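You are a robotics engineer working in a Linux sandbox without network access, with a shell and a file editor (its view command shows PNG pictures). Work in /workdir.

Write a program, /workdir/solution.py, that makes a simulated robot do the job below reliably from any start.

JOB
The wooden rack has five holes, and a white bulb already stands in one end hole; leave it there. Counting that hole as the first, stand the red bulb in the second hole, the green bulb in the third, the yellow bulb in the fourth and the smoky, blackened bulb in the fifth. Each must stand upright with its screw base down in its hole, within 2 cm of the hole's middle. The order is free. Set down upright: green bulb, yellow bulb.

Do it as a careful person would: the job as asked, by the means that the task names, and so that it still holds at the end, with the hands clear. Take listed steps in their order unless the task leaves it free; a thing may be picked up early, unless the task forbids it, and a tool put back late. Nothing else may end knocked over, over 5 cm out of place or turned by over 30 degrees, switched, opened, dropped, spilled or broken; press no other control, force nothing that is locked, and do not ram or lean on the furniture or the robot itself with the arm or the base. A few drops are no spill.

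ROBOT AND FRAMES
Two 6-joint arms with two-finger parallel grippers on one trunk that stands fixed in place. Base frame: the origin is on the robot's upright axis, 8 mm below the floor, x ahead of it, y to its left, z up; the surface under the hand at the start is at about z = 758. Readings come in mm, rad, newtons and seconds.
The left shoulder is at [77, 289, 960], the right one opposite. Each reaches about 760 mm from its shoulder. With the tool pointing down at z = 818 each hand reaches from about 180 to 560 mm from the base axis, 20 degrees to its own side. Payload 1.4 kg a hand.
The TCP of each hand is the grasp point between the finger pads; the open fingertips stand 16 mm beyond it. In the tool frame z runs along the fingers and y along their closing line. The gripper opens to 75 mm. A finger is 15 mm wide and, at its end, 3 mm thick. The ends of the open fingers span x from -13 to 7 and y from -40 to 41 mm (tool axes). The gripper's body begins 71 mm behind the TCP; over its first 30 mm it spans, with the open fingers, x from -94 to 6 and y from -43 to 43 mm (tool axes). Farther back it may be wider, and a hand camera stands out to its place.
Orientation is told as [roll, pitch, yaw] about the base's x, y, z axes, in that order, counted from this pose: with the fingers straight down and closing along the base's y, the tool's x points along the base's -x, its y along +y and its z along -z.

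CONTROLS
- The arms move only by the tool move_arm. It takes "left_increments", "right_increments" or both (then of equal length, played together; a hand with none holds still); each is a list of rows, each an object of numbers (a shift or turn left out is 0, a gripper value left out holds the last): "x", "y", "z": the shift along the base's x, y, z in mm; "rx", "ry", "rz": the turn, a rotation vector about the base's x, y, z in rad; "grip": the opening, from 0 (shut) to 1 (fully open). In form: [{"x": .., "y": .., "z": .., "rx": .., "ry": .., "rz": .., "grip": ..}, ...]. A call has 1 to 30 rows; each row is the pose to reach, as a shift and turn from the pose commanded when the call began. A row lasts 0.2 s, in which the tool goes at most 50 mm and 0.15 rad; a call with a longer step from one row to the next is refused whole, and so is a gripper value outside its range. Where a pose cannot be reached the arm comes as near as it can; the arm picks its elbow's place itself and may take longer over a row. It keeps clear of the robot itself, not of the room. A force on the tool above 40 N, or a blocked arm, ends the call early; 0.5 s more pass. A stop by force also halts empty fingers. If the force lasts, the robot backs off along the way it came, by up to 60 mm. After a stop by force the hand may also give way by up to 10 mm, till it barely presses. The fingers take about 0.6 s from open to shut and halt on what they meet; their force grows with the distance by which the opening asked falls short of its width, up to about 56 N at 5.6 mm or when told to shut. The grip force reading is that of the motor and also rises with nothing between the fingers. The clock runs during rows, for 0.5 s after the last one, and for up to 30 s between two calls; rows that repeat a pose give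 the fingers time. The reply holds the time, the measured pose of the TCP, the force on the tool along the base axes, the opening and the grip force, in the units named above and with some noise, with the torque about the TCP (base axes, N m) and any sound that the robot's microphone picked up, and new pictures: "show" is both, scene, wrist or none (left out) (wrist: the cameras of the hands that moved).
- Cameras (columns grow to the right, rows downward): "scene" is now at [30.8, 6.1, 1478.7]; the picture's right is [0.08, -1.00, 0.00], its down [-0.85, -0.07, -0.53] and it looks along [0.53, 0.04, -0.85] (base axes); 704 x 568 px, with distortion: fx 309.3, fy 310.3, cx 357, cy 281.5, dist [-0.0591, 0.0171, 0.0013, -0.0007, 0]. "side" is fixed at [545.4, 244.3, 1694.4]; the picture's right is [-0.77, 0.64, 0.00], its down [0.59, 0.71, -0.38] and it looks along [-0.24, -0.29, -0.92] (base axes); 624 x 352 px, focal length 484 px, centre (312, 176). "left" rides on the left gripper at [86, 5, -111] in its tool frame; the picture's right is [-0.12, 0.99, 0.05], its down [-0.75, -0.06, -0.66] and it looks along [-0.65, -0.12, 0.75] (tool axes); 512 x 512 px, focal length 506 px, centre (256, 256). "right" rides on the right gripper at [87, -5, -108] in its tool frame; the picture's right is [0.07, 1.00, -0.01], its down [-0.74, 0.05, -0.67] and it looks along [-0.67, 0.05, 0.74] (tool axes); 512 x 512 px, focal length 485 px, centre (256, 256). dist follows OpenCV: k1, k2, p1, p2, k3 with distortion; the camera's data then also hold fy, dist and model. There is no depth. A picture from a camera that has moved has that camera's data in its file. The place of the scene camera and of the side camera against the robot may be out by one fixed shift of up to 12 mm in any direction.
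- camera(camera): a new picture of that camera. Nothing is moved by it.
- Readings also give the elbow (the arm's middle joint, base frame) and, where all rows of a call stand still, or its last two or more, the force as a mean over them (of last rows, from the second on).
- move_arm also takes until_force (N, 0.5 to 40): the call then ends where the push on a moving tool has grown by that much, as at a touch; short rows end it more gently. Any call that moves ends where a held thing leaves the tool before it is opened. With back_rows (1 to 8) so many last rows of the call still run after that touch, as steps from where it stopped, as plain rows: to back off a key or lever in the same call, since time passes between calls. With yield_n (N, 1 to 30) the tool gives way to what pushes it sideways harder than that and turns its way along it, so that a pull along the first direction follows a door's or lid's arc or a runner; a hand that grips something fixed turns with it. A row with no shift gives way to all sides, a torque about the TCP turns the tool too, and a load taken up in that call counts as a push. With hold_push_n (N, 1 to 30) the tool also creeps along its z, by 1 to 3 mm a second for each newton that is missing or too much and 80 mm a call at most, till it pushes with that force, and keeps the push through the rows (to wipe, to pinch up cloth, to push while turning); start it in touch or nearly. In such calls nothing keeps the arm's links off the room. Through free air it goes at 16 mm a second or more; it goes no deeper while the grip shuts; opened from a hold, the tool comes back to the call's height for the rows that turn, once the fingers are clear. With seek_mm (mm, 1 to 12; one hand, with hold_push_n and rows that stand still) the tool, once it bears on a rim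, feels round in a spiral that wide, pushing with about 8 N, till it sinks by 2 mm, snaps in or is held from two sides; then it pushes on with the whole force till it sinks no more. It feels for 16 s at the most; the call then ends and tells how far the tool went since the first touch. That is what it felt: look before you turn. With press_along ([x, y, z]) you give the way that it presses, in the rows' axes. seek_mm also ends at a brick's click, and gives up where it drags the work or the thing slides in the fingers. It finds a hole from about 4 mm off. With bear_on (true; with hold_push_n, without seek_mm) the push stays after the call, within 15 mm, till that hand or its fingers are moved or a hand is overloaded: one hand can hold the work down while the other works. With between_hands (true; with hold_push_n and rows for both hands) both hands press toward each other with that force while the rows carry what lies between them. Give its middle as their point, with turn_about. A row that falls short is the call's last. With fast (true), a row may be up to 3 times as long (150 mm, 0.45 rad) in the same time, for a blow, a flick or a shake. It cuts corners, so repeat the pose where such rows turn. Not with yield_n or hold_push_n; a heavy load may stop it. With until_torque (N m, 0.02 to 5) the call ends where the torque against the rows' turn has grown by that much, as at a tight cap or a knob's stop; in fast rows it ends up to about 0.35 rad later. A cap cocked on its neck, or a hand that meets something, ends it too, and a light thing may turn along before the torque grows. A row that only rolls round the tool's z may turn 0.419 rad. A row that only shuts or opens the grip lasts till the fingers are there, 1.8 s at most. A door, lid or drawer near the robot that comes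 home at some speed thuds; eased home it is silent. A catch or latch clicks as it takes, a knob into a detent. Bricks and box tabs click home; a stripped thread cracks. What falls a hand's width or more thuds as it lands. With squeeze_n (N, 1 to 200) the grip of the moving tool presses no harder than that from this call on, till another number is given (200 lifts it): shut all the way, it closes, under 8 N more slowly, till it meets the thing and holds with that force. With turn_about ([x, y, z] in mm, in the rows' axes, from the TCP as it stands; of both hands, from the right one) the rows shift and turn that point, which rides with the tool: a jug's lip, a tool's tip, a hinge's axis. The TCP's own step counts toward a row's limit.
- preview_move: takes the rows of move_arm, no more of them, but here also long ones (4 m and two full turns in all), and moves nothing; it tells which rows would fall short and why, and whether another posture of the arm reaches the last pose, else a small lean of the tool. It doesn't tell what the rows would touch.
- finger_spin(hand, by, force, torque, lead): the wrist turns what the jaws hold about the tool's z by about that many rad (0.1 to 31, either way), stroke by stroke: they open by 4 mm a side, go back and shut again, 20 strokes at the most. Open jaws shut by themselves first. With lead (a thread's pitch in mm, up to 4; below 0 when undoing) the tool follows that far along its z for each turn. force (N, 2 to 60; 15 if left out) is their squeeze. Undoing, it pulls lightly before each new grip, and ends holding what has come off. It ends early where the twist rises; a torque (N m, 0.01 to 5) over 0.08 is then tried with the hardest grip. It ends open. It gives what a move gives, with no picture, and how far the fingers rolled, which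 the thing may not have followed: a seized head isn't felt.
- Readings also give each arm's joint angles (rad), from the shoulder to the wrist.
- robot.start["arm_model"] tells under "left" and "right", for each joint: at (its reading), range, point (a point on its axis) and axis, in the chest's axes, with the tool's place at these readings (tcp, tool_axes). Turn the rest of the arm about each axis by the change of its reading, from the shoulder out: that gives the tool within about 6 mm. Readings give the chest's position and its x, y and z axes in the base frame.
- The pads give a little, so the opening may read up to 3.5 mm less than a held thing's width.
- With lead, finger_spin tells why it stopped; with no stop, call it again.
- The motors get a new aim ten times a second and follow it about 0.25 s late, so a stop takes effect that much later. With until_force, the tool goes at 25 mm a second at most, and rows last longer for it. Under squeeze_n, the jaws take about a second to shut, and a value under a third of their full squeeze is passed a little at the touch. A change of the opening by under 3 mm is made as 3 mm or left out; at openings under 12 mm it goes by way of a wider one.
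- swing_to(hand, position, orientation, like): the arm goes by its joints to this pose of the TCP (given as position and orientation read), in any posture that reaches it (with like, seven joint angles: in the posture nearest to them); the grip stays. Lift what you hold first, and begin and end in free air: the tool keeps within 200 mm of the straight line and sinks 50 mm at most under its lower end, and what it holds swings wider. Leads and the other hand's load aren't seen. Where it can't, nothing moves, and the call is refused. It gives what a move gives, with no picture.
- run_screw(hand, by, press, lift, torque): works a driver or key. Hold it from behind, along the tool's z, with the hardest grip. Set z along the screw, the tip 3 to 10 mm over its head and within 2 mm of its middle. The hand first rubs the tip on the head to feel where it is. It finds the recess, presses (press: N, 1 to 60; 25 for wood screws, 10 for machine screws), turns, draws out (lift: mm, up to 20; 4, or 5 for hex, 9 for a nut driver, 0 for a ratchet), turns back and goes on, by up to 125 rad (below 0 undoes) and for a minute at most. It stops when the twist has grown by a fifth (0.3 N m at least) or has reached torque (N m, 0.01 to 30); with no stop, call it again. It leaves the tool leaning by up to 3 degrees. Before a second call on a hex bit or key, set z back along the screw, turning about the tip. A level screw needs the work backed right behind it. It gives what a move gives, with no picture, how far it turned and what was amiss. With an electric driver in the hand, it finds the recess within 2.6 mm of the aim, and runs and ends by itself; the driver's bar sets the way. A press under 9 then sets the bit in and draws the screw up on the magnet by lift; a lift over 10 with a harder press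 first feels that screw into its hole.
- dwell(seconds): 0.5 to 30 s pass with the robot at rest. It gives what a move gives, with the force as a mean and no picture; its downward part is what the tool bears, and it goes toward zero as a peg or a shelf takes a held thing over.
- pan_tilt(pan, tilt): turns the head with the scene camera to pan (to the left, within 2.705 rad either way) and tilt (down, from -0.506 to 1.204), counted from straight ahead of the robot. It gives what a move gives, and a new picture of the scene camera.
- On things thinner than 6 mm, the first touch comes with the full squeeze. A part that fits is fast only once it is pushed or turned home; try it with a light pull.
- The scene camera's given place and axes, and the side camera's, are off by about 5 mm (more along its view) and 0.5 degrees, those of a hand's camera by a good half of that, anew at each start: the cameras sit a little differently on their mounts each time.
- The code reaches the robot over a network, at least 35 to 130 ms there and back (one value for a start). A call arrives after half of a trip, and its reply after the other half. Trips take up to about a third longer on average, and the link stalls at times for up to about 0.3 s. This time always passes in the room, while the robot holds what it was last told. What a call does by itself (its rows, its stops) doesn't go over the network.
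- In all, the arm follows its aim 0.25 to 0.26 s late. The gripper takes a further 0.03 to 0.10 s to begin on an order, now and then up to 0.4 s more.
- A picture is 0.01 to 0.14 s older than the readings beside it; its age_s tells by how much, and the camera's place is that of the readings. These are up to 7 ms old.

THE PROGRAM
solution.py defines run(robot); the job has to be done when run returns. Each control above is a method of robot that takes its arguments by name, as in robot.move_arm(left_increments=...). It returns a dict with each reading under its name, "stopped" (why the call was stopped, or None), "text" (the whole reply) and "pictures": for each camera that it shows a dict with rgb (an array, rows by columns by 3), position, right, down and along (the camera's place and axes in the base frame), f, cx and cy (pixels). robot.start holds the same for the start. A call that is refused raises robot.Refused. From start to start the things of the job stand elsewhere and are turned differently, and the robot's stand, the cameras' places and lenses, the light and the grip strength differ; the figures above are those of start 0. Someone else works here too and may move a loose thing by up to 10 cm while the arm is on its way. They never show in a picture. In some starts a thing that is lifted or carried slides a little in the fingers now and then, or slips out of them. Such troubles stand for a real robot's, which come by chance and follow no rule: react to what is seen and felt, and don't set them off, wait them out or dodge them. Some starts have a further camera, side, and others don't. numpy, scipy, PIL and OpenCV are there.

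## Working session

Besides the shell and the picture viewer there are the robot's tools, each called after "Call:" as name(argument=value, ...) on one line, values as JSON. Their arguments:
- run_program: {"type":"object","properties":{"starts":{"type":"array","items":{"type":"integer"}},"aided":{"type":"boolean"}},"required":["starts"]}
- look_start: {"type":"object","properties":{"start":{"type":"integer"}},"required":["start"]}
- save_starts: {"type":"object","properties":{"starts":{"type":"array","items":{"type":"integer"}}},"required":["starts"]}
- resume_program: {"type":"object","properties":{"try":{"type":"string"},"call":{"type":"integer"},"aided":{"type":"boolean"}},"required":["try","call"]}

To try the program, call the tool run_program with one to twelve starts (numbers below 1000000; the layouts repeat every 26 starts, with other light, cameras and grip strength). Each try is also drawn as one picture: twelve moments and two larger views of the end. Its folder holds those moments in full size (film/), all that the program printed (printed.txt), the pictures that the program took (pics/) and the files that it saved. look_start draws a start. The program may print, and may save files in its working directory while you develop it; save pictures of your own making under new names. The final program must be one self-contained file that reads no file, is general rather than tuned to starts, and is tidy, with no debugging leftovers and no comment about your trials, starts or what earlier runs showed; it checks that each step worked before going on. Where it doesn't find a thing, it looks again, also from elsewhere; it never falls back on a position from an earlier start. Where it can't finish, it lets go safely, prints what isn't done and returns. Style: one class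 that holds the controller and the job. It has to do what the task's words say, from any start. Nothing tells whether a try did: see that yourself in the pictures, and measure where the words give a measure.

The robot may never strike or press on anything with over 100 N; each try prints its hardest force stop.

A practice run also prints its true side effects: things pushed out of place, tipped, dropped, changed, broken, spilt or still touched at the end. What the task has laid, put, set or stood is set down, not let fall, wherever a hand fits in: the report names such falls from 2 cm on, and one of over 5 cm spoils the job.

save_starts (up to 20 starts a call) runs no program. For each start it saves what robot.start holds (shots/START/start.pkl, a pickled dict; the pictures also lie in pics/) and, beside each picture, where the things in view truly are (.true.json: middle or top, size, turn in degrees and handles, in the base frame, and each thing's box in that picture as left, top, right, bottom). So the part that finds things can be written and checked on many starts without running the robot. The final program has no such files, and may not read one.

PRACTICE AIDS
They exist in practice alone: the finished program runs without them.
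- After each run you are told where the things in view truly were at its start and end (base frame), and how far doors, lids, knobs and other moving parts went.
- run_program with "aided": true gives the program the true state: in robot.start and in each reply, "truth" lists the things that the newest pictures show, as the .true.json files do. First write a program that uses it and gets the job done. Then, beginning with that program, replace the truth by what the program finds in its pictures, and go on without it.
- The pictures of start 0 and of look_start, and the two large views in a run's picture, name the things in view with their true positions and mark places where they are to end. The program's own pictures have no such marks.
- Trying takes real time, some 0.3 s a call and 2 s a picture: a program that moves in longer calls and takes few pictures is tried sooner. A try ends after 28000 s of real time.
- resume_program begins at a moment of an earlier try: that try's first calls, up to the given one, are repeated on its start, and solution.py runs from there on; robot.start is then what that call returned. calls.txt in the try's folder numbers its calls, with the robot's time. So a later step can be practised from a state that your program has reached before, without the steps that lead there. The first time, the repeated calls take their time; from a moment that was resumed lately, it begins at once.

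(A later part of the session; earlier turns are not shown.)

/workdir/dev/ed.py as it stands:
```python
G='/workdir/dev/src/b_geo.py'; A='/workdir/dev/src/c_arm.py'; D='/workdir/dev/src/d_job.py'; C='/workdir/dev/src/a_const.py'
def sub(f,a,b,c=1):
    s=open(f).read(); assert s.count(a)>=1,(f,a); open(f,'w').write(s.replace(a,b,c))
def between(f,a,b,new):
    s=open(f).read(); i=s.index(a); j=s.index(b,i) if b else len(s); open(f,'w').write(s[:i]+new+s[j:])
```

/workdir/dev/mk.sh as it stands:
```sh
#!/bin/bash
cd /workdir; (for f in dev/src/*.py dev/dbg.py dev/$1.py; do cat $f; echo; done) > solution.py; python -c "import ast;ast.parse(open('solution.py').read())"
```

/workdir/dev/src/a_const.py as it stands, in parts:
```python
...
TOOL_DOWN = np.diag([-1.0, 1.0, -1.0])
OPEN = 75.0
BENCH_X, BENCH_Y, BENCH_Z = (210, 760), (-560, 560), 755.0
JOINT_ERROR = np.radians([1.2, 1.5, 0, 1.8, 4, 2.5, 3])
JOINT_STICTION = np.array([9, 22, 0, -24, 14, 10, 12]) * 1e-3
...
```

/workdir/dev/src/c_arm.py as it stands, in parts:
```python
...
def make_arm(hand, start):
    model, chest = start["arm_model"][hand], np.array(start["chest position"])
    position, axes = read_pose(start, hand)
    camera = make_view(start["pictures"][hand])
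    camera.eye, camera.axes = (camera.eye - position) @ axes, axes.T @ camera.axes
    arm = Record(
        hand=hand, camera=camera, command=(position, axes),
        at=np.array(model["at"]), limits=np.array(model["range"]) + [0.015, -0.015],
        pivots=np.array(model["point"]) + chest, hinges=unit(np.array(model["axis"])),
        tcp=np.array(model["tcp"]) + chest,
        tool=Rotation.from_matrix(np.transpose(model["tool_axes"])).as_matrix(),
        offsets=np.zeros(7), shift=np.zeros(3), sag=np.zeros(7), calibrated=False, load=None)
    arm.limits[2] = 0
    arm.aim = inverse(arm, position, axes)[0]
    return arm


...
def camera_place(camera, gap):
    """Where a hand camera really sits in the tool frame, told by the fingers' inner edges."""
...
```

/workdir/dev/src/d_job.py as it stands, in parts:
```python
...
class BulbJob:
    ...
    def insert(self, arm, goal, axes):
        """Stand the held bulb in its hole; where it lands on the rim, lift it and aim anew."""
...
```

```bash
cd /workdir/dev; head -c 28000 src/d_job.py
```

```text
# Grips ---------------------------------------------------------------------

def standing(name, centre):
    return Record(name=name, centre=centre, axis=-UP)


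def upright(bulb):
    return norm(bulb.axis + UP) < 0.17


def foot_of(bulb):
    return bulb.centre + FOOT * bulb.axis


def ball_centres(bulb):
    return bulb.centre + np.outer(BALLS[:, 0], bulb.axis)


def without_bulb(view, bulb, margin):
    """The view with a bulb, grown by a margin in mm, left out."""
    ring = level(np.arange(24) * np.pi / 12)
    ring = ring @ tipping(UP, unit(bulb.centre - view.eye)).T
    rims = ball_centres(bulb)[:, None] + (BALLS[:, 1, None, None] + margin) * ring
    for pair in zip(rims, rims[1:]):
        view = hide(view, np.vstack(pair), 2)
    return view


def tipping(start, end):
    """The least rotations that take unit vectors into others."""
    hinge = np.cross(start, end)
    return turn(unit(hinge) * np.arctan2(norm(hinge)[..., None], dot(start, end)))


def holding(centre, axes, back=0.0):
    """The pose that holds a globe at this centre, drawn back along the tool."""
    return centre - turned(axes, GRIP + [0, 0, back]), axes


def gripper_points(arm, gap):
    """Points on the fingers, the gripper's body, the wrist and the camera (tool frame)."""
    heights = np.linspace(FINGER[0, 0], FINGER[-1, 0], 8)
    return np.vstack([finger_points(gap, 1, heights), finger_points(gap, -1, heights),
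                      grid([-94, -44, 6], [-55, -20, 20, 55], [-71]),
                      grid([-94, -44, 6], [-50, 0, 50], [-120, -165, -210, -255]),
                      arm.camera.eye + grid([-25, 25], [-25, 25], [15])])


def leaning(arm, point, tilt, yaw):
    """Tool axes that point down, turned by yaw and tilted away from the shoulder."""
    hinge = unit(np.cross(point - arm.pivots[0], UP))
    return turn(tilt * hinge) @ turn(yaw * UP) @ TOOL_DOWN


def poses_between(arm, start, end, step):
    """Poses on the straight way; a long turn goes the way that the wrist can."""
    first, last = inverse(arm, *start)[0], inverse(arm, *end)[0]
    if abs(last[-1] - first[-1]) > 2.4:
        middle = (start[0] + end[0]) / 2, forward(arm, (first + last) / 2)[1]
        legs = [(start, middle), (middle, end)]
    else:
        legs = [(start, end)]
    poses = []
    for (origin, frame), (goal, goal_frame) in legs:
        spin = turn_between(frame, goal_frame)
        count = int(max(norm(goal - origin) / step, norm(spin) / 0.11)) + 1
        poses += [(origin + share * (goal - origin), turn(share * spin) @ frame)
                  for share in np.arange(1, count + 1) / count]
    return poses


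def way_through(arm, waypoints, step):
    poses = [pose for start, end in zip(waypoints, waypoints[1:])
             for pose in poses_between(arm, start, end, step)]
    return tuple(np.array(column) for column in zip(*poses))


def foot_visibility(arm, holds):
    """How well the hand camera sees a held bulb's foot and what is under it, up to 1."""
    camera = arm.camera
    to_globe, to_screw = GRIP - camera.eye, unit(GRIP + COLLAR * holds - camera.eye)
    beside_globe = norm(np.cross(to_screw, to_globe)) - GLOBE
    pixels = project(camera, GRIP + (FOOT + 12) * holds)
    inside = np.minimum(pixels, camera.clear.shape[0] - pixels).min(-1)
    return np.minimum(np.minimum((beside_globe + 5) / 8, (inside - 15) / 60), 1)


class BulbJob:
    """The controller and the job. A step that fails raises RuntimeError."""

    def __init__(self, robot):
        self.robot = robot
        self.reply = robot.start
        self.arms = {hand: make_arm(hand, robot.start) for hand in SIDE}
        self.bench = BENCH_Z
        self.rack = None
        self.bulbs = {}
        self.seated = {}
        self.false_spots = {name: [] for name in HOLE_OF}

    # Moving ----------------------------------------------------------------

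    def pose(self, arm):
        return true_pose(arm, read_joints(arm, self.reply))

    def restart(self, arm):
        """Count the next rows from where the arm is, as the robot does after a stop."""
        arm.command = read_pose(self.reply, arm.hand)
        arm.aim = read_joints(arm, self.reply) - arm.sag

    def send(self, arm, rows, show=False, **options):
        try:
            self.reply = self.robot.move_arm(**{arm.hand + "_increments": rows},
                                             show="wrist" if show else "none", **options)
        except self.robot.Refused as refusal:
            raise RuntimeError(f"a move was refused: {refusal}") from refusal
        if self.reply["stopped"]:
            self.restart(arm)
            raise RuntimeError(f"the {arm.hand} arm stopped: {self.reply['stopped']}")

    def play(self, arm, joints, show=False):
        """Run through joint readings, one to a row."""
        for first in range(0, len(joints), 30):
            aims = joints[first:first + 30]
            positions, axes = forward(arm, np.clip(aims + arm.sag, *arm.limits.T))
            steps = np.hstack([positions - arm.command[0], turn_between(arm.command[1], axes)])
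            self.send(arm, [dict(zip(("x", "y", "z", "rx", "ry", "rz"), row))
                            for row in steps.tolist()], show and first + 30 >= len(joints))
            arm.command, arm.aim = (positions[-1], axes[-1]), aims[-1]
            if "out of reach" in self.reply["text"]:
                self.restart(arm)
                raise RuntimeError(f"a pose is out of the {arm.hand} arm's reach")

    def move(self, arm, *waypoints, step=30.0, settle=True, show=False):
        """Go through poses.

        To settle, a fading shake frees the joints from their friction. What then
        remains is sag, which later moves make up for.
        """
        joints = joints_for(arm, *way_through(arm, [true_pose(arm, arm.aim), *waypoints], step))
        if not settle:
            self.play(arm, joints, show)
            return
        self.play(arm, np.vstack([joints, joints[-1] + np.outer(SHAKE, JOINT_STICTION)]), show)
        reached = read_joints(arm, self.reply)
        if norm(forward(arm, reached)[0] - forward(arm, arm.aim)[0]) > 18:
            self.restart(arm)
            raise RuntimeError(f"the {arm.hand} hand did not get to its aim")
        arm.sag = np.clip(arm.sag + np.clip((arm.aim - reached) / 2, -0.012, 0.012), -0.04, 0.04)

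    def look_from(self, arm, *waypoints, **manner):
        self.move(arm, *waypoints, show=True, **manner)
        return hand_view(arm, self.reply)

    def above(self, pose):
        """The pose raised to the height where an empty hand travels."""
        position, axes = pose
        way = unit(UP - axes[..., 2])
        rise = np.maximum(self.bench + TRAVEL_HEIGHT - position[..., 2:], 0)
        return position + way * rise / way[..., 2:], axes

    def park(self, arm):
        place, here = PARKED * [1, SIDE[arm.hand], 1], self.pose(arm)
        if norm(here[0] - place) > 60:
            self.move(arm, self.above(here), (place, leaning(arm, place, 0.25, 0)), step=35)

    def clearance(self, points, without):
        """How far points keep from the bench, the rack and all bulbs but one."""
        local = (points - self.rack.centre + RACK_HEIGHT / 2 * UP) @ self.rack.axes
        outside = np.abs(local) - np.array([RACK_LENGTH, RACK_WIDTH, RACK_HEIGHT]) / 2
        room = np.minimum(points[..., 2] - self.bench, outside.max(-1))
        for bulb in self.bulbs.values():
            if bulb.name != without:
                for centre, radius in zip(ball_centres(bulb), BALLS[:, 1]):
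                    room = np.minimum(room, norm(points - centre) - radius)
        return room

    # Looking ---------------------------------------------------------------

    def empty_holes(self):
        return [index for index in range(len(HOLES)) if index not in self.seated.values()]

    def survey(self):
        """Park the hands and look with the head, from more sides while something is missing."""
        for arm in self.arms.values():
            self.park(arm)
        loose, seen = {}, False
        for pan, tilt in HEAD_VIEWS:
            self.reply = self.robot.pan_tilt(pan=pan, tilt=tilt)
            view = make_view(self.reply["pictures"]["scene"])
            seen = seen or self.survey_rack(view)
            if seen:
                loose = {**self.survey_bench(view), **loose}
                if all(name in self.seated or name in loose for name in HOLE_OF):
                    break
        if not seen:
            raise RuntimeError("the rack is not in sight")
        self.bulbs.update(loose)
        note("survey", self.rack.centre, self.seated, {n: b.centre for n, b in loose.items()})

    def bench_spots(self):
        return grid(np.arange(*BENCH_X, 3.0), np.arange(*BENCH_Y, 3.0), [self.bench + FOOT])

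    def survey_rack(self, view):
        """Keep the rack and the bulbs in it; tells whether the picture shows it."""
        rack = find_rack(view, self.bench, find_globes(view, self.bench_spots()),
                         30 if self.rack is None else 0.01)
        if rack is not None:
            self.rack, self.bench = rack, rack.centre[2] - RACK_HEIGHT
            self.seated = find_seated(view, rack)
            self.bulbs = {name: standing(name, seats(rack)[i]) for name, i in self.seated.items()}
        return rack is not None

    def survey_bench(self, view):
        """The loose bulbs, taken to be standing. Spots that a hand found empty come last."""
        for bulb in self.bulbs.values():
            view = without_bulb(view, bulb, 0)
        loose = {}
        for name, spots in find_globes(view, self.bench_spots()).items():
            if spots and name not in self.seated:
                doubts = [sum(norm(spot - false) < 40 for false in self.false_spots[name])
                          for spot in spots]
                loose[name] = standing(name, spots[int(np.argmin(doubts))])
        return loose

    def overlook(self, arm, point, tilt, yaw, distance):
        """Look at a point from travel height or above, with the least tilt from this one on."""
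        sight = (unit(np.array([0, 0, 45.0]) - arm.camera.eye)
                 + rays(arm.camera, arm.camera.middle * [1, 0.6]))
        for extra in np.arange(0, 1.0, 0.05):
            axes = leaning(arm, point, tilt + extra, -SIDE[arm.hand] * yaw)
            start, along = point - axes @ arm.camera.eye, unit(axes @ sight)
            least = (self.bench + TRAVEL_HEIGHT - start[2]) / max(-along[2], 0.1)
            pose = start - along * max(distance, least), axes
            if joint_room(arm, *pose) > 0.1:
                return self.look_from(arm, self.above(self.pose(arm)), pose)
        raise RuntimeError(f"the {arm.hand} hand cannot look there")

    def calibrate(self, arm):
        """Find the arm's joint errors from several views of the rack."""
        rack, holes, sightings = self.rack, self.empty_holes(), []
        arm.offsets, arm.shift = 0 * arm.offsets, 0 * arm.shift
        for viewpoint in 2 * CALIBRATION_VIEWS:
            view = self.overlook(arm, hole_tops(rack)[1:].mean(0), *viewpoint)
            found = sight_rack(view, rack, holes, 0.15 if sightings else 0.35)
            if found is not None:
                position, axes = self.pose(arm)
                sightings.append((read_joints(arm, self.reply),
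                                  (found.centre - position) @ axes, axes.T @ found.axes))
                misses = fit_arm(arm, rack, sightings)
            if len(sightings) == len(CALIBRATION_VIEWS):
                break
        self.survey()
        moved = norm(hole_tops(self.rack) - hole_tops(rack)).max() > 10
        if moved or len(sightings) < 3 or misses.max() > 16:
            raise RuntimeError(f"the {arm.hand} hand's views of the rack disagree")
        arm.calibrated = True
        note("cal", arm.hand, misses, np.degrees(arm.offsets), arm.shift)

    def ready_arms(self):
        arms = [arm for arm in self.arms.values() if arm.calibrated]
        if not arms:
            raise RuntimeError("neither arm is calibrated")
        return arms

    def inspect(self, name):
        """Look at a bulb from close by, to learn if it is there and how it stands or lies."""
        if name not in self.bulbs:
            raise RuntimeError(f"the {name} bulb is not in sight")
        bulb = self.bulbs[name]
        arm = min(self.ready_arms(), key=lambda arm: norm(bulb.centre - arm.pivots[0]))
        for viewpoint in INSPECTION_VIEWS:
            found = self.find_loose(self.overlook(arm, bulb.centre, *viewpoint), bulb, 120)
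            if found is not None and norm(found.centre - bulb.centre) < 15:
                self.bulbs[name] = bulb if upright(found) else found
                return self.bulbs[name]
            bulb = found or bulb
        self.false_spots[name].append(self.bulbs[name].centre)
        raise RuntimeError(f"the {name} bulb is not where the head saw it")

    def find_loose(self, view, bulb, spread):
        """A loose bulb in a hand's picture, within a spread of where it was, or None."""
        shifts, heights = np.arange(-spread, spread + 1, 2.5), np.arange(-8, 9, 4)
        if spread > 30:
            heights = self.bench + np.arange(GLOBE, 110, 9) - bulb.centre[2]
        for other in self.bulbs.values():
            nearer = norm(other.centre - view.eye) < norm(bulb.centre - view.eye)
            if other.name != bulb.name and (nearer or other.name == "white"):
                view = without_bulb(view, other, 2)
        bearing, dip = grid(np.arange(0, 2 * np.pi, 0.05), np.arange(-0.3, 0.8, 0.065)).T
        lying = np.cos(dip)[:, None] * level(bearing) - np.outer(np.sin(dip), UP)
        found = []
        for spot in find_globes(view, bulb.centre + grid(shifts, shifts, heights))[bulb.name]:
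            centre = fit_globe(view, spot)
            high = centre[2] > self.bench + FOOT - 14
            found.append(fit_bulb(view, bulb, centre, -UP[None] if high else lying))
        best = max(found, key=lambda item: item.match, default=None)
        note("loose", bulb.name, best and (best.centre - bulb.centre, best.axis * 57.3, best.match), [f.match for f in found if norm(f.centre - best.centre) > 10])
        sketch(view, best)
        return best if best is not None and best.match > 0.3 else None

    def find_held(self, arm, view):
        """The bulb between a hand's fingers; keeps how it lies in the tool frame."""
        view, load, shifts = in_tool_frame(arm, view), arm.load, np.arange(-14.4, 14.5, 1.2)
        spots = load.centre + grid(shifts, shifts[6:-6], shifts)
        roundness = match(view, globe_outline(view.eye, spots, 64), 2.5)
        starts = [load.centre] + [spots[i] for i in best_apart(spots, roundness, 3, 4)]
        axes = turn(0.025 * grid(np.arange(-10, 11), np.arange(-32, 33), [0])) @ load.axis
        best = max((fit_bulb(view, load, centre, axes) for centre in starts),
                   key=lambda bulb: bulb.match - norm(bulb.centre - load.centre) / 200)
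        note("held", best.centre, best.axis * 57.3, "lean", (self.pose(arm)[1] @ best.axis)[:2] * 57.3, best.match)
        sketch(view, best)
        if best.match < 0.25:
            raise RuntimeError(f"the {load.name} bulb is not seen between the fingers")
        arm.load = best
        return self.held(arm)

    def held(self, arm):
        position, axes = self.pose(arm)
        return Record(name=arm.load.name, centre=position + axes @ arm.load.centre,
                      axis=axes @ arm.load.axis)

    def find_rack_near(self, view, rack, held):
        """The rack in a hand's picture, past the held bulb."""
        holes, shifts = self.empty_holes(), np.arange(-27, 28, 1.5)
        view = without_bulb(view, held, 0.5)
        for bulb in self.bulbs.values():
            view = without_bulb(view, bulb, 4)
        centres = rack.centre + grid(shifts, shifts, np.arange(-8, 9, 4))
        values, _ = agreement(view, rack_outline(view.eye, centres, rack.axes, holes), 2.0)
        guess = Record(centre=centres[values.sum(-1).argmax()], axes=rack.axes)
        found = fit_rack(view, guess, holes, [3, 3, 3, 0.01, 0.01, 0.015], (8, 5, 3, 3))
        note("rack", found.centre - rack.centre, np.degrees(turn_between(rack.axes, found.axes)), hole_match(view, found, [HOLE_OF[held.name]]), found.match)
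        sketch(view, held, found, holes)
        if found.match < 0.2:
            raise RuntimeError("the rack is not where it was")
        return found

    # Planning --------------------------------------------------------------

    def merit(self, arm, bulb, axes, watched):
        """How good it is to take or leave a bulb with these tool axes; below 0 won't do.

        The arm has to reach, the gripper to keep clear, and the camera should
        see the spot that lies so far along the bulb's axis as watched tells.
        """
        grip, back = holding(bulb.centre, axes), holding(bulb.centre, axes, STANDOFF)
        lifted = grip[0] + (self.bench + CARRY_HEIGHT - bulb.centre[2]) * UP, axes
        room = np.min([joint_room(arm, *pose) for pose in (grip, lifted, self.above(back))], 0)
        points = gripper_points(arm, OPEN) - GRIP
        points = np.vstack([points, points - [0, 0, STANDOFF]])
        clear = np.zeros_like(room)
        clear[room > 0] = self.clearance(
            bulb.centre + points @ np.swapaxes(axes[room > 0], -1, -2), bulb.name).min(-1)
        spot = bulb.centre + watched * bulb.axis
        sight = unit(grip[0] + turned(axes, arm.camera.eye) + 0.7 * watched * UP - spot)
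        others = [other.centre - spot for other in self.bulbs.values() if other.name != bulb.name]
        beside = np.min([norm(o - sight * np.maximum(dot(sight, o), 0)) for o in others], 0)
        return np.min([(room - 0.02) / 0.3, (clear - 3) / 15,
                       np.clip(0.4 + (beside - GLOBE) / 30, 0.05, 1)], 0)

    def plans(self, bulb, goal, holds, worth):
        """For each arm that can, the best tool axes to take a bulb and leave it at the goal.

        holds are the bulb's possible axes in the tool frame; worth(arm) rates them.
        """
        spins = np.radians(np.arange(0, 360, 7.5))
        leave = tipping(holds @ TOOL_DOWN.T, -UP) @ TOOL_DOWN
        leave = turn(np.outer(spins, UP)) @ leave[:, None]
        take, goal = tipping(-UP, bulb.axis) @ leave, standing(bulb.name, goal)
        for arm in self.ready_arms():
            merits = np.broadcast_arrays(self.merit(arm, bulb, take, 25)[:, :, None],
                                         self.merit(arm, goal, leave, SEAT)[:, None],
                                         worth(arm)[:, None, None])
            rolls = [inverse(arm, *holding(end.centre, axes))[0][..., -1]
                     for end, axes in ((bulb, take), (goal, leave))]
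            effort = (0.1 * np.abs(rolls[0][:, :, None] - rolls[1][:, None])
                      + norm(bulb.centre + goal.centre - 2 * arm.pivots[0]) / 2000)
            worst = np.min(merits, 0)
            scores = np.where(worst > 0, worst + np.sum(merits, 0) - effort, -np.inf)
            hold, first, second = np.unravel_index(scores.argmax(), scores.shape)
            if worst.max() > 0:
                note("option", bulb.name, arm.hand, scores.max(), goal.centre, holds[hold] * 57.3, [m[hold, first, second] for m in merits])
                yield Record(score=scores.max(), arm=arm, goal=goal.centre,
                             take=take[hold, first], leave=leave[hold, second])

    def plan_insertion(self, bulb):
        """The best way to bring a bulb to its hole in one grip, or None."""
        holds = unit(grid(np.arange(-0.1, 0.61, 0.1), np.arange(-0.6, 0.61, 0.1), [1]))
        plans = self.plans(bulb, seats(self.rack)[HOLE_OF[bulb.name]], holds,
                           lambda arm: foot_visibility(arm, holds) - 1.2 * holds[:, 1] ** 2)
        return max(plans, key=lambda plan: plan.score, default=None)

    def free_places(self, bulb):
        """Roomy places near a bulb, before the rack, for its globe when it stands there."""
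        front = -np.sign(self.rack.centre @ self.rack.axes[:, 1])
        places = grid(np.arange(-300, 301, 30), front * np.array([90, 120, 150]), [0])
        places = self.rack.centre + places @ self.rack.axes.T + (FOOT - RACK_HEIGHT) * UP
        room = self.clearance(places, bulb.name)
        scores = np.where(room > GLOBE + 15, room - norm(places - bulb.centre) / 10, -np.inf)
        return places[best_apart(places, scores, 70, 6)]

    def plan_standing(self, bulb):
        """The best way to stand a bulb on a free part of the bench, or None."""
        pitch, aside = grid(np.radians(np.arange(-80, 81, 10)), [-0.2, 0, 0.2]).T
        holds = unit(np.column_stack([np.sin(pitch), aside, np.cos(pitch)]))
        worth = 1 - 0.3 * np.abs(pitch) - 0.3 * (pitch < 0) - np.abs(aside)
        plans = [plan for place in self.free_places(bulb)
                 for plan in self.plans(bulb, place, holds, lambda arm: worth)]
        return max(plans, key=lambda plan: plan.score - norm(plan.goal - bulb.centre) / 1000,
                   default=None)

    def plan_way(self, arm, goal, axes):
        """Poses that lift the held bulb and take it over the goal, low and round obstacles."""
        def over(centre, frame, rise):
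            height = self.bench + CARRY_HEIGHT + rise
            return np.r_[centre[:2], height] - frame @ arm.load.centre, frame

        start, start_axes = self.held(arm).centre, self.pose(arm)[1]
        points = np.vstack([gripper_points(arm, 2 * GLOBE), ball_centres(arm.load)])
        radii = np.r_[np.zeros(len(points) - len(BALLS)), BALLS[:, 1]]
        aside = unit(np.cross(goal - start, UP))
        frames = way_through(arm, [self.pose(arm), holding(goal, axes)], 10)[1]
        ways, scores = [], []
        for share, detour, rise in grid([0.25, 0.5, 0.75], np.arange(-120, 121, 30), [0, 40, 85]):
            via = start + share * (goal - start) + detour * aside
            way = [over(start, start_axes, rise), over(via, frames[int(share * len(frames))], rise),
                   over(goal, axes, rise), over(goal, axes, 0)]
            places, turns = way_through(arm, way, 12)
            clear = self.clearance(places[:, None] + points @ np.swapaxes(turns, 1, 2), None)
            room = joint_room(arm, places, turns).min()
            ways.append(way)
            scores.append(min((clear - radii).min(), 20) + 200 * min(room - 0.04, 0)
                          - abs(detour) / 40 - rise / 15)
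        note("carry", max(scores), grid([0.25, 0.5, 0.75], np.arange(-120, 121, 30), [0, 40, 85])[np.argmax(scores)])
        return ways[int(np.argmax(scores))]

    # Handling --------------------------------------------------------------

    def grips(self, arm):
        return 2 * GLOBE - 14 < self.reply[arm.hand + "_finger_gap"] < 2 * GLOBE + 4

    def check_grip(self, arm):
        if not self.grips(arm):
            raise RuntimeError(f"the {arm.hand} hand does not hold its bulb")

    def line_up(self, arm, bulb, axes):
        """Bring the open fingers right before a bulb; returns it as seen from there."""
        self.move(arm, self.above(self.pose(arm)),
                  self.above(holding(bulb.centre, axes, STANDOFF)), settle=False)
        for tolerance in (3, 4, 5, 6):
            view = self.look_from(arm, holding(bulb.centre, axes, STANDOFF), step=20)
            found = self.find_loose(view, bulb, 25)
            if found is None or norm(found.axis - bulb.axis) > 0.3:
                break
            position, frame = self.pose(arm)
            note("lined", (found.centre - position) @ frame - GRIP)
            if norm(((found.centre - position) @ frame - GRIP)[:2]) < tolerance:
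                return found
            bulb = found
        raise RuntimeError(f"the {bulb.name} bulb is not where it was")

    def pick(self, arm, bulb, axes):
        """Slide the fingers over a bulb's globe, centre them on it and grip."""
        bulb = self.line_up(arm, bulb, axes)
        arm.load = Record(name=bulb.name, centre=GRIP, axis=bulb.axis @ axes)
        for tolerance in np.outer([1, 1, 1.3, 1.6, 2], [3, 1.5, 3.5]):
            view = self.look_from(arm, holding(bulb.centre, axes), step=10)
            position, frame = self.pose(arm)
            arm.load.centre, arm.load.axis = (bulb.centre - position) @ frame, bulb.axis @ frame
            bulb = self.find_held(arm, view)
            note("at grip", arm.load.centre - GRIP)
            if (np.abs(arm.load.centre - GRIP) < tolerance).all():
                del self.bulbs[bulb.name]
                self.seated.pop(bulb.name, None)
                self.send(arm, [{"grip": 0.0}], squeeze_n=SQUEEZE)
                self.check_grip(arm)
                return
        raise RuntimeError(f"the fingers do not centre on the {bulb.name} bulb")

    def carry(self, arm, goal, axes):
        """Take the held bulb over the goal; returns the hand's view there."""
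        lifted, *way = self.plan_way(arm, goal, axes)
        self.move(arm, lifted, step=12)
        self.check_grip(arm)
        view = self.look_from(arm, *way, step=22)
        self.check_grip(arm)
        return view

    def carrying(self, arm, foot, axes):
        """The pose near these tool axes that has the held bulb upright on this point."""
        axes = tipping(axes @ arm.load.axis, -UP) @ axes
        return foot - axes @ foot_of(arm.load), axes

    def touch_down(self, arm, target, axes):
        """Land the held bulb's foot on a point.

        Only the shoulder makes the last move. Friction holds the other joints,
        so the foot follows a known arc, and the arm settles anew until that arc hits.
        """
        landed = joints_for(arm, *self.carrying(arm, target, axes))
        position, frame = true_pose(arm, landed + 0.01 * SHOULDER)
        arc = (position + frame @ foot_of(arm.load) - target) / 0.01
        for height in (10, 7, 7, 7, 7, 7):
            self.move(arm, true_pose(arm, landed + height / arc[2] * SHOULDER), step=6)
            self.check_grip(arm)
            offset = foot_of(self.held(arm)) - target
            note("hover", offset, offset - arc * offset[2] / arc[2], arm.sag * 1e3)
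            if offset[2] > 2.5 and norm(offset - arc * offset[2] / arc[2]) < 0.8:
                break
        dip = JOINT_STICTION @ SHOULDER + np.linspace(-0.007, (height + 8) / -arc[2], 8)
        self.play(arm, arm.aim + np.outer(dip, SHOULDER))

    def depth(self, arm, place):
        return place[2] - foot_of(self.held(arm))[2]

    def sink(self, arm, place, axes):
        """Press the held bulb gently down at a place for as long as it gives."""
        for _ in range(5):
            depth = self.depth(arm, place)
            joints = joints_for(arm, *self.carrying(arm, place - (depth + 8) * UP, axes))
            self.play(arm, np.linspace(arm.aim, joints + JOINT_STICTION * SHOULDER, len(SHAKE))
                      + np.outer(0.6 * SHAKE, JOINT_STICTION))
            self.check_grip(arm)
            note("depth", foot_of(self.held(arm)) - place)
            if self.depth(arm, place) < depth + 2.5:
                return

    def ease(self, arm):
        """Take the strain off the arm, and see that the held bulb is upright."""
        self.play(arm, np.linspace(arm.aim, read_joints(arm, self.reply), 3), show=True)
        return upright(self.find_held(arm, hand_view(arm, self.reply)))

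    def release(self, arm):
        """Open the fingers and draw them back from the bulb."""
        self.send(arm, [{"grip": 1.0}])
        position, axes = self.pose(arm)
        arm.load = None
        self.move(arm, (position - STANDOFF * axes[:, 2], axes), step=8, settle=False)

    def insert(self, arm, goal, axes):
        """Stand the held bulb in its hole; where it lands on the rim, lift it and aim anew."""
        rack, name, view = self.rack, arm.load.name, self.carry(arm, goal, axes)
        for attempt in range(12):
            rack = s
```

```bash
cd /workdir/dev; tail -c +28001 src/d_job.py
```

```text
elf.find_rack_near(view, rack, self.find_held(arm, view))
            hole = hole_tops(rack)[HOLE_OF[name]]
            aim = hole + 0.8 * np.sqrt(max(attempt - 1, 0)) * level(2.4 * attempt)
            self.touch_down(arm, aim, axes)
            note("PECK", name, attempt, foot_of(self.held(arm)) - hole)
            if self.depth(arm, hole) > 0:
                self.sink(arm, aim, axes)
            if self.depth(arm, hole) > SUNK and self.ease(arm) and self.depth(arm, hole) > SUNK:
                note("SEATED", foot_of(self.held(arm)) - hole)
                self.release(arm)
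                return
            raised = np.r_[foot_of(self.held(arm))[:2], hole[2] + 15]
            view = self.look_from(arm, self.carrying(arm, raised, axes),
                                  self.carrying(arm, hole + HOVER * UP, axes), step=6)
            self.check_grip(arm)
        raise RuntimeError(f"the {name} bulb does not go into its hole")

    def stand(self, arm, goal, axes):
        """Stand the held bulb on the bench."""
        self.find_held(arm, self.carry(arm, goal, axes))
        self.touch_down(arm, goal - FOOT * UP, axes)
        self.sink(arm, goal - FOOT * UP, axes)
        if not self.ease(arm):
            raise RuntimeError(f"the {arm.load.name} bulb does not stand upright")
        self.release(arm)

    def let_go(self, arm):
        """Empty a hand: stand its bulb on the bench, or failing that lay it down."""
        for _ in range(2):
            if arm.load is None or not self.grips(arm):
                break
            try:
                self.stand(arm, *self.plan_leaving(arm))
            except RuntimeError as trouble:
                print(f"While setting a bulb down: {trouble}.")
        if arm.load is not None:
            self.release(arm)

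    def plan_leaving(self, arm):
        """The best free place and tool axes to stand the held bulb."""
        bulb, axes = self.held(arm), self.carrying(arm, 0 * UP, self.pose(arm)[1])[1]
        spins = np.radians(np.arange(-180, 180, 7.5))
        axes, places = turn(np.outer(spins, UP)) @ axes, self.free_places(bulb)
        scores = [np.minimum(self.merit(arm, standing(bulb.name, place), axes, SEAT), 0.6)
                  - 0.1 * np.abs(spins) - norm(place - bulb.centre) / 1000 for place in places]
        place, spin = np.unravel_index(np.argmax(scores), np.shape(scores))
        return places[place], axes[spin]

    # The job ---------------------------------------------------------------

    def handle(self, name):
        """Bring a bulb to its hole, or first stand it where it can be gripped for that."""
        bulb = self.inspect(name)
        direct = self.plan_insertion(bulb) if HOLE_OF[name] in self.empty_holes() else None
        plan = direct or self.plan_standing(bulb)
        if plan is None:
            raise RuntimeError(f"no hand can get at the {name} bulb")
        note("plan", name, plan.arm.hand, plan.score, direct is not None)
        for arm in self.arms.values():
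            if arm is not plan.arm:
                self.park(arm)
        self.pick(plan.arm, bulb, plan.take)
        (self.insert if direct else self.stand)(plan.arm, plan.goal, plan.leave)
        self.survey()

    def undone(self):
        return [name for name, hole in HOLE_OF.items() if self.seated.get(name) != hole]

    def recover(self):
        """Empty the hands and take stock; tells whether that worked."""
        for _ in range(4):
            try:
                for arm in self.arms.values():
                    self.let_go(arm)
                self.survey()
                return True
            except RuntimeError as trouble:
                print(f"While taking stock: {trouble}.")
        return False

    def work(self):
        """Take the open steps in turn; one that keeps failing waits for the others."""
        tries = dict.fromkeys([*self.arms, *HOLE_OF], 0)
        able = self.recover()
        while able and self.undone():
            steps = [hand for hand, arm in self.arms.items() if not arm.calibrated] + self.undone()
            step = min(steps, key=lambda step: tries[step] // 4)
            tries[step] += 1
            if tries[step] > MOST_TRIES:
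                break
            try:
                if step in self.arms:
                    self.calibrate(self.arms[step])
                else:
                    self.handle(step)
            except RuntimeError as trouble:
                print(f"Starting over: {trouble}.")
                note("TROUBLE", trouble)
                able = self.recover()
        for name in self.undone():
            print(f"Not done: the {name} bulb is not seen in hole {HOLE_OF[name] + 1}.")
        if not self.undone():
            print("All bulbs stand in their holes.")


def run(robot):
    BulbJob(robot).work()
```

```bash
cd /workdir/dev; cp -r src src_v2; cat > /tmp/e1.py <<'EOF'
import sys; sys.path.insert(0,'/workdir/dev')
from ed import *
sub(A,'''    camera.eye, camera.axes = (camera.eye - position) @ axes, axes.T @ camera.axes
''','''    camera.eye, camera.axes = (camera.eye - position) @ axes, axes.T @ camera.axes
    camera.eye = camera_place(camera, start[hand + "_finger_gap"] - 2 * PAD)
''')
sub(C,'''OPEN = 75.0
''','''OPEN = 75.0
PAD = 0.9  # how far a finger's visible edge stands into the opening
''')
EOF
python /tmp/e1.py; cat t_fing2.py; ./mk.sh x5
```

```text
from lib import *
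ims=[]
for run in sorted(glob.glob('runs/013_*')):
    log=loadlog(run)
    for h in SIDE:
        arm=make_arm(h,log[0][2]); R=[x[2] for x in log if h in x[2].get('pictures',{})]
        arm.camera.eye[1]=camera_offset(arm,arm.camera); v=in_tool_frame(arm,hand_view(arm,R[1]))
        im=cv2.resize(v.rgb[...,::-1],None,fx=2,fy=2,interpolation=cv2.INTER_CUBIC).clip(0,255); im=(255*(im/255)**.6).astype(np.uint8)
        for s in (1,-1):
            for col,c in ((1,(0,0,255)),(2,(0,255,0))):
                P=project(v,np.c_[FINGER[:,col],s*37.5+0*FINGER[:,0],FINGER[:,0]]); cv2.polylines(im,[np.round(P*2+.5).astype(np.int32)],False,c,1,cv2.LINE_AA)
        for s in (-1,1):
            q=(project(v,np.array([0,s*37.5,0]))*2).astype(int); ims.append(np.pad(im,((0,0),(100,100),(0,0)))[q[1]-110:q[1]+130,q[0]:q[0]+200])
mont(ims,'dev/m0.png',8,200)
```

Call:
run_program(starts=[53,63,79,80,82,83,84,85])

```text
start 53: the program ran to its end; ended at 311 s after 91 calls; force stops 0; side effects: none; picture: runs/014_start53/film.png
truly, at the start (base frame, mm): red bulb middle [467.0, 163.0, 797.0], turned -163.0 degrees; wooden bulb rack middle [575.0, -28.0, 761.0], turned -93.0 degrees; green bulb middle [432.0, 81.0, 797.0], turned -90.0 degrees; yellow bulb middle [442.0, -82.0, 797.0], turned -93.0 degrees; blackened bulb middle [502.0, -252.0, 797.0], turned -170.0 degrees; empty hole of the bulb rack top [568.0, -164.0, 754.0], turned -93.0 degrees; white bulb middle [581.0, 108.0, 806.0], turned 170.0 degrees; test clamp lid middle [478.0, 607.0, 782.0], turned to -0.0 degrees (shut 0.0, open 100.0)
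truly, at the end (base frame, mm): red bulb middle [577.0, 40.0, 806.0], turned -147.0 degrees; wooden bulb rack middle [575.0, -28.0, 761.0], turned -92.0 degrees; green bulb middle [574.0, -28.0, 806.0], turned -98.0 degrees; yellow bulb middle [573.0, -96.0, 806.0], turned -100.0 degrees; blackened bulb middle [568.0, -165.0, 806.0], turned -163.0 degrees; empty hole of the bulb rack top [570.0, -164.0, 754.0], turned -92.0 degrees; white bulb middle [579.0, 108.0, 806.0], turned 171.0 degrees; test clamp lid middle [478.0, 607.0, 782.0], turned to -0.0 degrees (shut 0.0, open 100.0); red holder tail middle [442.0, -683.0, 751.0]; black lamp holder middle [367.0, -766.0, 765.0], turned -14.0 degrees
truly, parts that move: test clamp lid turns from 0 (shut) to 100 (open) degrees: -0 at the start, -0 to -0 on the way, -0 at the end
All bulbs stand in their holes.

start 63: the program ran to its end; ended at 317 s after 92 calls; force stops 0; side effects: none; picture: runs/014_start63/film.png
truly, at the start (base frame, mm): red bulb middle [474.0, 232.0, 807.0], turned 3.0 degrees; wooden bulb rack middle [535.0, -53.0, 771.0], turned -94.0 degrees; green bulb middle [374.0, 63.0, 807.0], turned 4.0 degrees; yellow bulb middle [311.0, -183.0, 807.0], turned 89.0 degrees; blackened bulb middle [408.0, -192.0, 807.0], turned 173.0 degrees; empty hole of the bulb rack top [525.0, -188.0, 764.0], turned -94.0 degrees; white bulb middle [545.0, 83.0, 816.0], turned -3.0 degrees; test clamp lid middle [452.0, 585.0, 792.0], turned to -0.0 degrees (shut 0.0, open 100.0)
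truly, at the end (base frame, mm): red bulb middle [534.0, 17.0, 816.0], turned -18.0 degrees; wooden bulb rack middle [533.0, -52.0, 771.0], turned -93.0 degrees; green bulb middle [531.0, -52.0, 816.0], turned -16.0 degrees; yellow bulb middle [527.0, -121.0, 816.0], turned 88.0 degrees; blackened bulb middle [525.0, -188.0, 816.0], turned 174.0 degrees; empty hole of the bulb rack top [525.0, -188.0, 764.0], turned -93.0 degrees; white bulb middle [539.0, 84.0, 816.0], turned -1.0 degrees; test clamp lid middle [452.0, 585.0, 792.0], turned to -0.0 degrees (shut 0.0, open 100.0); red holder tail middle [388.0, -704.0, 761.0]; black lamp holder middle [311.0, -785.0, 775.0], turned -15.0 degrees
truly, parts that move: test clamp lid turns from 0 (shut) to 100 (open) degrees: -0 at the start, -0 to -0 on the way, -0 at the end
All bulbs stand in their holes.

start 79: the program ran to its end; ended at 320 s after 92 calls; force stops 0; side effects: none; picture: runs/014_start79/film.png
truly, at the start (base frame, mm): red bulb middle [467.0, 163.0, 797.0], turned -163.0 degrees; wooden bulb rack middle [575.0, -28.0, 761.0], turned -93.0 degrees; green bulb middle [432.0, 81.0, 797.0], turned -90.0 degrees; yellow bulb middle [442.0, -82.0, 797.0], turned -93.0 degrees; blackened bulb middle [502.0, -252.0, 797.0], turned -170.0 degrees; empty hole of the bulb rack top [568.0, -164.0, 754.0], turned -93.0 degrees; white bulb middle [581.0, 108.0, 806.0], turned 170.0 degrees; test clamp lid middle [478.0, 607.0, 782.0], turned to -0.0 degrees (shut 0.0, open 100.0)
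truly, at the end (base frame, mm): red bulb middle [578.0, 39.0, 806.0], turned -162.0 degrees; wooden bulb rack middle [577.0, -28.0, 761.0], turned -92.0 degrees; green bulb middle [575.0, -28.0, 806.0], turned -112.0 degrees; yellow bulb middle [574.0, -96.0, 806.0], turned -98.0 degrees; blackened bulb middle [573.0, -165.0, 806.0], turned -162.0 degrees; empty hole of the bulb rack top [573.0, -164.0, 754.0], turned -92.0 degrees; white bulb middle [579.0, 108.0, 806.0], turned 171.0 degrees; test clamp lid middle [478.0, 607.0, 782.0], turned to -0.0 degrees (shut 0.0, open 100.0); red holder tail middle [442.0, -683.0, 751.0]; black lamp holder middle [367.0, -766.0, 765.0], turned -14.0 degrees
truly, parts that move: test clamp lid turns from 0 (shut) to 100 (open) degrees: -0 at the start, -0 to -0 on the way, -0 at the end
All bulbs stand in their holes.

start 80: the program ran to its end; ended at 339 s after 97 calls; force stops 0; side effects: none; picture: runs/014_start80/film.png
truly, at the start (base frame, mm): red bulb middle [345.0, 265.0, 801.0], turned -98.0 degrees; wooden bulb rack middle [512.0, 49.0, 764.0], turned -83.0 degrees; green bulb middle [388.0, 148.0, 801.0], turned -178.0 degrees; yellow bulb middle [410.0, -5.0, 801.0], turned -84.0 degrees; blackened bulb middle [452.0, -259.0, 801.0], turned 110.0 degrees; empty hole of the bulb rack top [527.0, -86.0, 757.0], turned -83.0 degrees; white bulb middle [496.0, 184.0, 809.0], turned 167.0 degrees; taped-off cord end middle [664.0, 209.0, 754.0], turned -32.0 degrees
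truly, at the end (base frame, mm): red bulb middle [503.0, 118.0, 809.0], turned -113.0 degrees; wooden bulb rack middle [512.0, 49.0, 764.0], turned -83.0 degrees; green bulb middle [512.0, 49.0, 809.0], turned -170.0 degrees; yellow bulb middle [520.0, -19.0, 809.0], turned -91.0 degrees; blackened bulb middle [528.0, -87.0, 809.0], turned 132.0 degrees; empty hole of the bulb rack top [527.0, -86.0, 757.0], turned -83.0 degrees; white bulb middle [496.0, 184.0, 809.0], turned 167.0 degrees; test clamp lid middle [344.0, 682.0, 786.0], turned to -0.0 degrees (shut 0.0, open 100.0); red holder tail middle [499.0, -599.0, 755.0]; black lamp holder middle [437.0, -692.0, 769.0], turned -5.0 degrees
truly, parts that move: test clamp lid turns from 0 (shut) to 100 (open) degrees: -0 at the start, -0 to -0 on the way, -0 at the end
All bulbs stand in their holes.

start 82: the program ran to its end; ended at 306 s after 87 calls; force stops 0; side effects: none; picture: runs/014_start82/film.png
truly, at the start (base frame, mm): red bulb middle [354.0, 276.0, 807.0], turned 12.0 degrees; wooden bulb rack middle [533.0, 61.0, 770.0], turned -83.0 degrees; green bulb middle [416.0, 95.0, 807.0], turned -84.0 degrees; yellow bulb middle [416.0, -64.0, 807.0], turned -84.0 degrees; blackened bulb middle [432.0, -251.0, 807.0], turned -90.0 degrees; empty hole of the bulb rack top [550.0, -74.0, 763.0], turned -83.0 degrees; white bulb middle [517.0, 196.0, 815.0], turned -92.0 degrees; taped-off cord end middle [663.0, 169.0, 759.0], turned 77.0 degrees
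truly, at the end (base frame, mm): red bulb middle [524.0, 128.0, 815.0], turned 5.0 degrees; wooden bulb rack middle [536.0, 62.0, 770.0], turned -82.0 degrees; green bulb middle [534.0, 62.0, 815.0], turned -76.0 degrees; yellow bulb middle [545.0, -7.0, 815.0], turned -84.0 degrees; blackened bulb middle [555.0, -73.0, 815.0], turned -74.0 degrees; empty hole of the bulb rack top [555.0, -73.0, 763.0], turned -82.0 degrees; white bulb middle [515.0, 195.0, 815.0], turned -91.0 degrees; test clamp lid middle [329.0, 671.0, 791.0], turned to -0.0 degrees (shut 0.0, open 100.0); black lamp holder middle [455.0, -701.0, 774.0], turned -4.0 degrees; red holder tail middle [515.0, -606.0, 760.0]
truly, parts that move: test clamp lid turns from 0 (shut) to 100 (open) degrees: -0 at the start, -0 to -0 on the way, -0 at the end
All bulbs stand in their holes.

start 83: the program ran to its end; ended at 294 s after 83 calls; force stops 0; side effects: none; picture: runs/014_start83/film.png
truly, at the start (base frame, mm): red bulb middle [357.0, 150.0, 798.0], turned -5.0 degrees; wooden bulb rack middle [538.0, -44.0, 762.0], turned -94.0 degrees; green bulb middle [448.0, 19.0, 798.0], turned 1.0 degrees; yellow bulb middle [351.0, -94.0, 798.0], turned -171.0 degrees; blackened bulb middle [304.0, -295.0, 798.0], turned -93.0 degrees; empty hole of the bulb rack top [529.0, -179.0, 755.0], turned -94.0 degrees; white bulb middle [547.0, 92.0, 807.0], turned -16.0 degrees
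truly, at the end (base frame, mm): red bulb middle [540.0, 25.0, 806.0], turned -5.0 degrees; wooden bulb rack middle [536.0, -44.0, 761.0], turned -94.0 degrees; green bulb middle [535.0, -45.0, 806.0], turned -6.0 degrees; yellow bulb middle [531.0, -112.0, 806.0], turned 172.0 degrees; blackened bulb middle [524.0, -180.0, 806.0], turned -78.0 degrees; empty hole of the bulb rack top [526.0, -180.0, 754.0], turned -94.0 degrees; white bulb middle [545.0, 92.0, 806.0], turned -16.0 degrees; test clamp lid middle [453.0, 594.0, 783.0], turned to -0.0 degrees (shut 0.0, open 100.0); red holder tail middle [393.0, -695.0, 752.0]; black lamp holder middle [317.0, -777.0, 766.0], turned -15.0 degrees
truly, parts that move: test clamp lid turns from 0 (shut) to 100 (open) degrees: -0 at the start, -0 to -0 on the way, -0 at the end
All bulbs stand in their holes.

start 84: the program ran to its end; ended at 335 s after 98 calls; force stops 0; side effects: none; picture: runs/014_start84/film.png
truly, at the start (base frame, mm): red bulb middle [436.0, 241.0, 794.0], turned -89.0 degrees; wooden bulb rack middle [592.0, -51.0, 758.0], turned -91.0 degrees; green bulb middle [476.0, 0.0, 794.0], turned 83.0 degrees; yellow bulb middle [423.0, -119.0, 794.0], turned 86.0 degrees; blackened bulb middle [398.0, -198.0, 794.0], turned 86.0 degrees; empty hole of the bulb rack top [590.0, -187.0, 751.0], turned -91.0 degrees; white bulb middle [594.0, 85.0, 803.0], turned -144.0 degrees
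truly, at the end (base frame, mm): red bulb middle [592.0, 15.0, 803.0], turned -102.0 degrees; wooden bulb rack middle [594.0, -51.0, 758.0], turned -89.0 degrees; green bulb middle [593.0, -53.0, 803.0], turned 52.0 degrees; yellow bulb middle [595.0, -121.0, 803.0], turned 65.0 degrees; blackened bulb middle [595.0, -188.0, 803.0], turned 85.0 degrees; empty hole of the bulb rack top [595.0, -187.0, 751.0], turned -89.0 degrees; white bulb middle [590.0, 83.0, 803.0], turned -141.0 degrees; test clamp lid middle [474.0, 581.0, 779.0], turned to -0.0 degrees (shut 0.0, open 100.0); red holder tail middle [482.0, -709.0, 748.0]; black lamp holder middle [410.0, -794.0, 762.0], turned -12.0 degrees
truly, parts that move: test clamp lid turns from 0 (shut) to 100 (open) degrees: -0 at the start, -0 to -0 on the way, -0 at the end
All bulbs stand in their holes.

start 85: the program ran to its end; ended at 277 s after 80 calls; force stops 0; side effects: none; picture: runs/014_start85/film.png
truly, at the start (base frame, mm): red bulb middle [445.0, 199.0, 802.0], turned 165.0 degrees; wooden bulb rack middle [566.0, 41.0, 765.0], turned -85.0 degrees; green bulb middle [409.0, 57.0, 802.0], turned -89.0 degrees; yellow bulb middle [407.0, -84.0, 802.0], turned 100.0 degrees; blackened bulb middle [469.0, -226.0, 802.0], turned 89.0 degrees; empty hole of the bulb rack top [579.0, -95.0, 758.0], turned -85.0 degrees; white bulb middle [553.0, 176.0, 810.0], turned -58.0 degrees; test clamp lid middle [378.0, 656.0, 786.0], turned to -0.0 degrees (shut 0.0, open 100.0)
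truly, at the end (base frame, mm): red bulb middle [560.0, 110.0, 810.0], turned 159.0 degrees; wooden bulb rack middle [568.0, 42.0, 765.0], turned -84.0 degrees; green bulb middle [568.0, 41.0, 810.0], turned -81.0 degrees; yellow bulb middle [577.0, -26.0, 810.0], turned 95.0 degrees; blackened bulb middle [584.0, -92.0, 810.0], turned 96.0 degrees; empty hole of the bulb rack top [583.0, -94.0, 758.0], turned -84.0 degrees; white bulb middle [551.0, 177.0, 810.0], turned -56.0 degrees; test clamp lid middle [378.0, 656.0, 786.0], turned to -0.0 degrees (shut 0.0, open 100.0); black lamp holder middle [467.0, -719.0, 769.0], turned -5.0 degrees; red holder tail middle [530.0, -626.0, 755.0]
truly, parts that move: test clamp lid turns from 0 (shut) to 100 (open) degrees: -0 at the start, -0 to -0 on the way, -0 at the end
All bulbs stand in their holes.
```

```bash
cd /workdir; python dev/stat.py 014; grep -h camera runs/014_*/notes.txt | head -20
```

```text
014_start53 grip [2. 2. 1.] held 0.37 loose 0.44 0.34 rack 6 0.6 0.77 carry 17.7 cal 4.1 [-23. -24. -20. -19.] rgys
014_start63 grip [4. 5. 4.] held 0.44 loose 0.5 0.45 rack 15 0.48 0.69 carry 16.27 cal 8.7 [-23. -20. -20. -20.] rgys
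014_start79 grip [2. 1. 2.] held 0.41 loose 0.42 0.42 rack 6 0.41 0.74 carry 17.77 cal 4.2 [-19. -17. -19. -21.] rgyss
014_start80 grip [1. 3. 3.] held 0.43 loose 0.47 0.34 rack 10 0.55 0.74 carry 12.86 cal 3.5 [-21. -21. -20. -19.] rggyyys
014_start82 grip [4. 3. 4.] held 0.4 loose 0.41 0.37 rack 5 0.4 0.84 carry 15.66 cal 4.0 [-20. -22. -20. -22.] rgys
014_start83 grip [1. 2. 2.] held 0.41 loose 0.41 0.46 rack 5 0.49 0.78 carry 14.67 cal 2.5 [-21. -24. -20. -19.] rgys
014_start84 grip [2. 2. 2.] held 0.37 loose 0.43 0.44 rack 3 0.58 0.74 carry 14.27 cal 4.6 [-23. -21. -19. -20.] rgyss
014_start85 grip [1. 1. 2.] held 0.42 loose 0.46 0.36 rack 4 0.54 0.84 carry 17.67 cal 6.9 [-21. -22. -21. -18.] rgys
#0 camera 2.70 38.45 0.68
#0 camera 4.55 36.60 0.71
#0 camera 0.55 35.85 0.82
#0 camera -0.95 36.05 0.78
#0 camera -3.90 35.45 0.67
#0 camera -1.10 36.55 0.68
#0 camera 1.05 38.45 0.80
#0 camera 1.50 35.40 0.76
#0 camera 1.35 34.90 0.56
#0 camera 1.35 35.90 0.60
#0 camera 2.10 36.55 0.62
#0 camera -0.40 36.25 0.69
#0 camera -2.50 37.50 0.76
#0 camera 2.40 37.20 0.79
#0 camera 2.70 35.90 0.77
#0 camera 1.90 37.40 0.73
```

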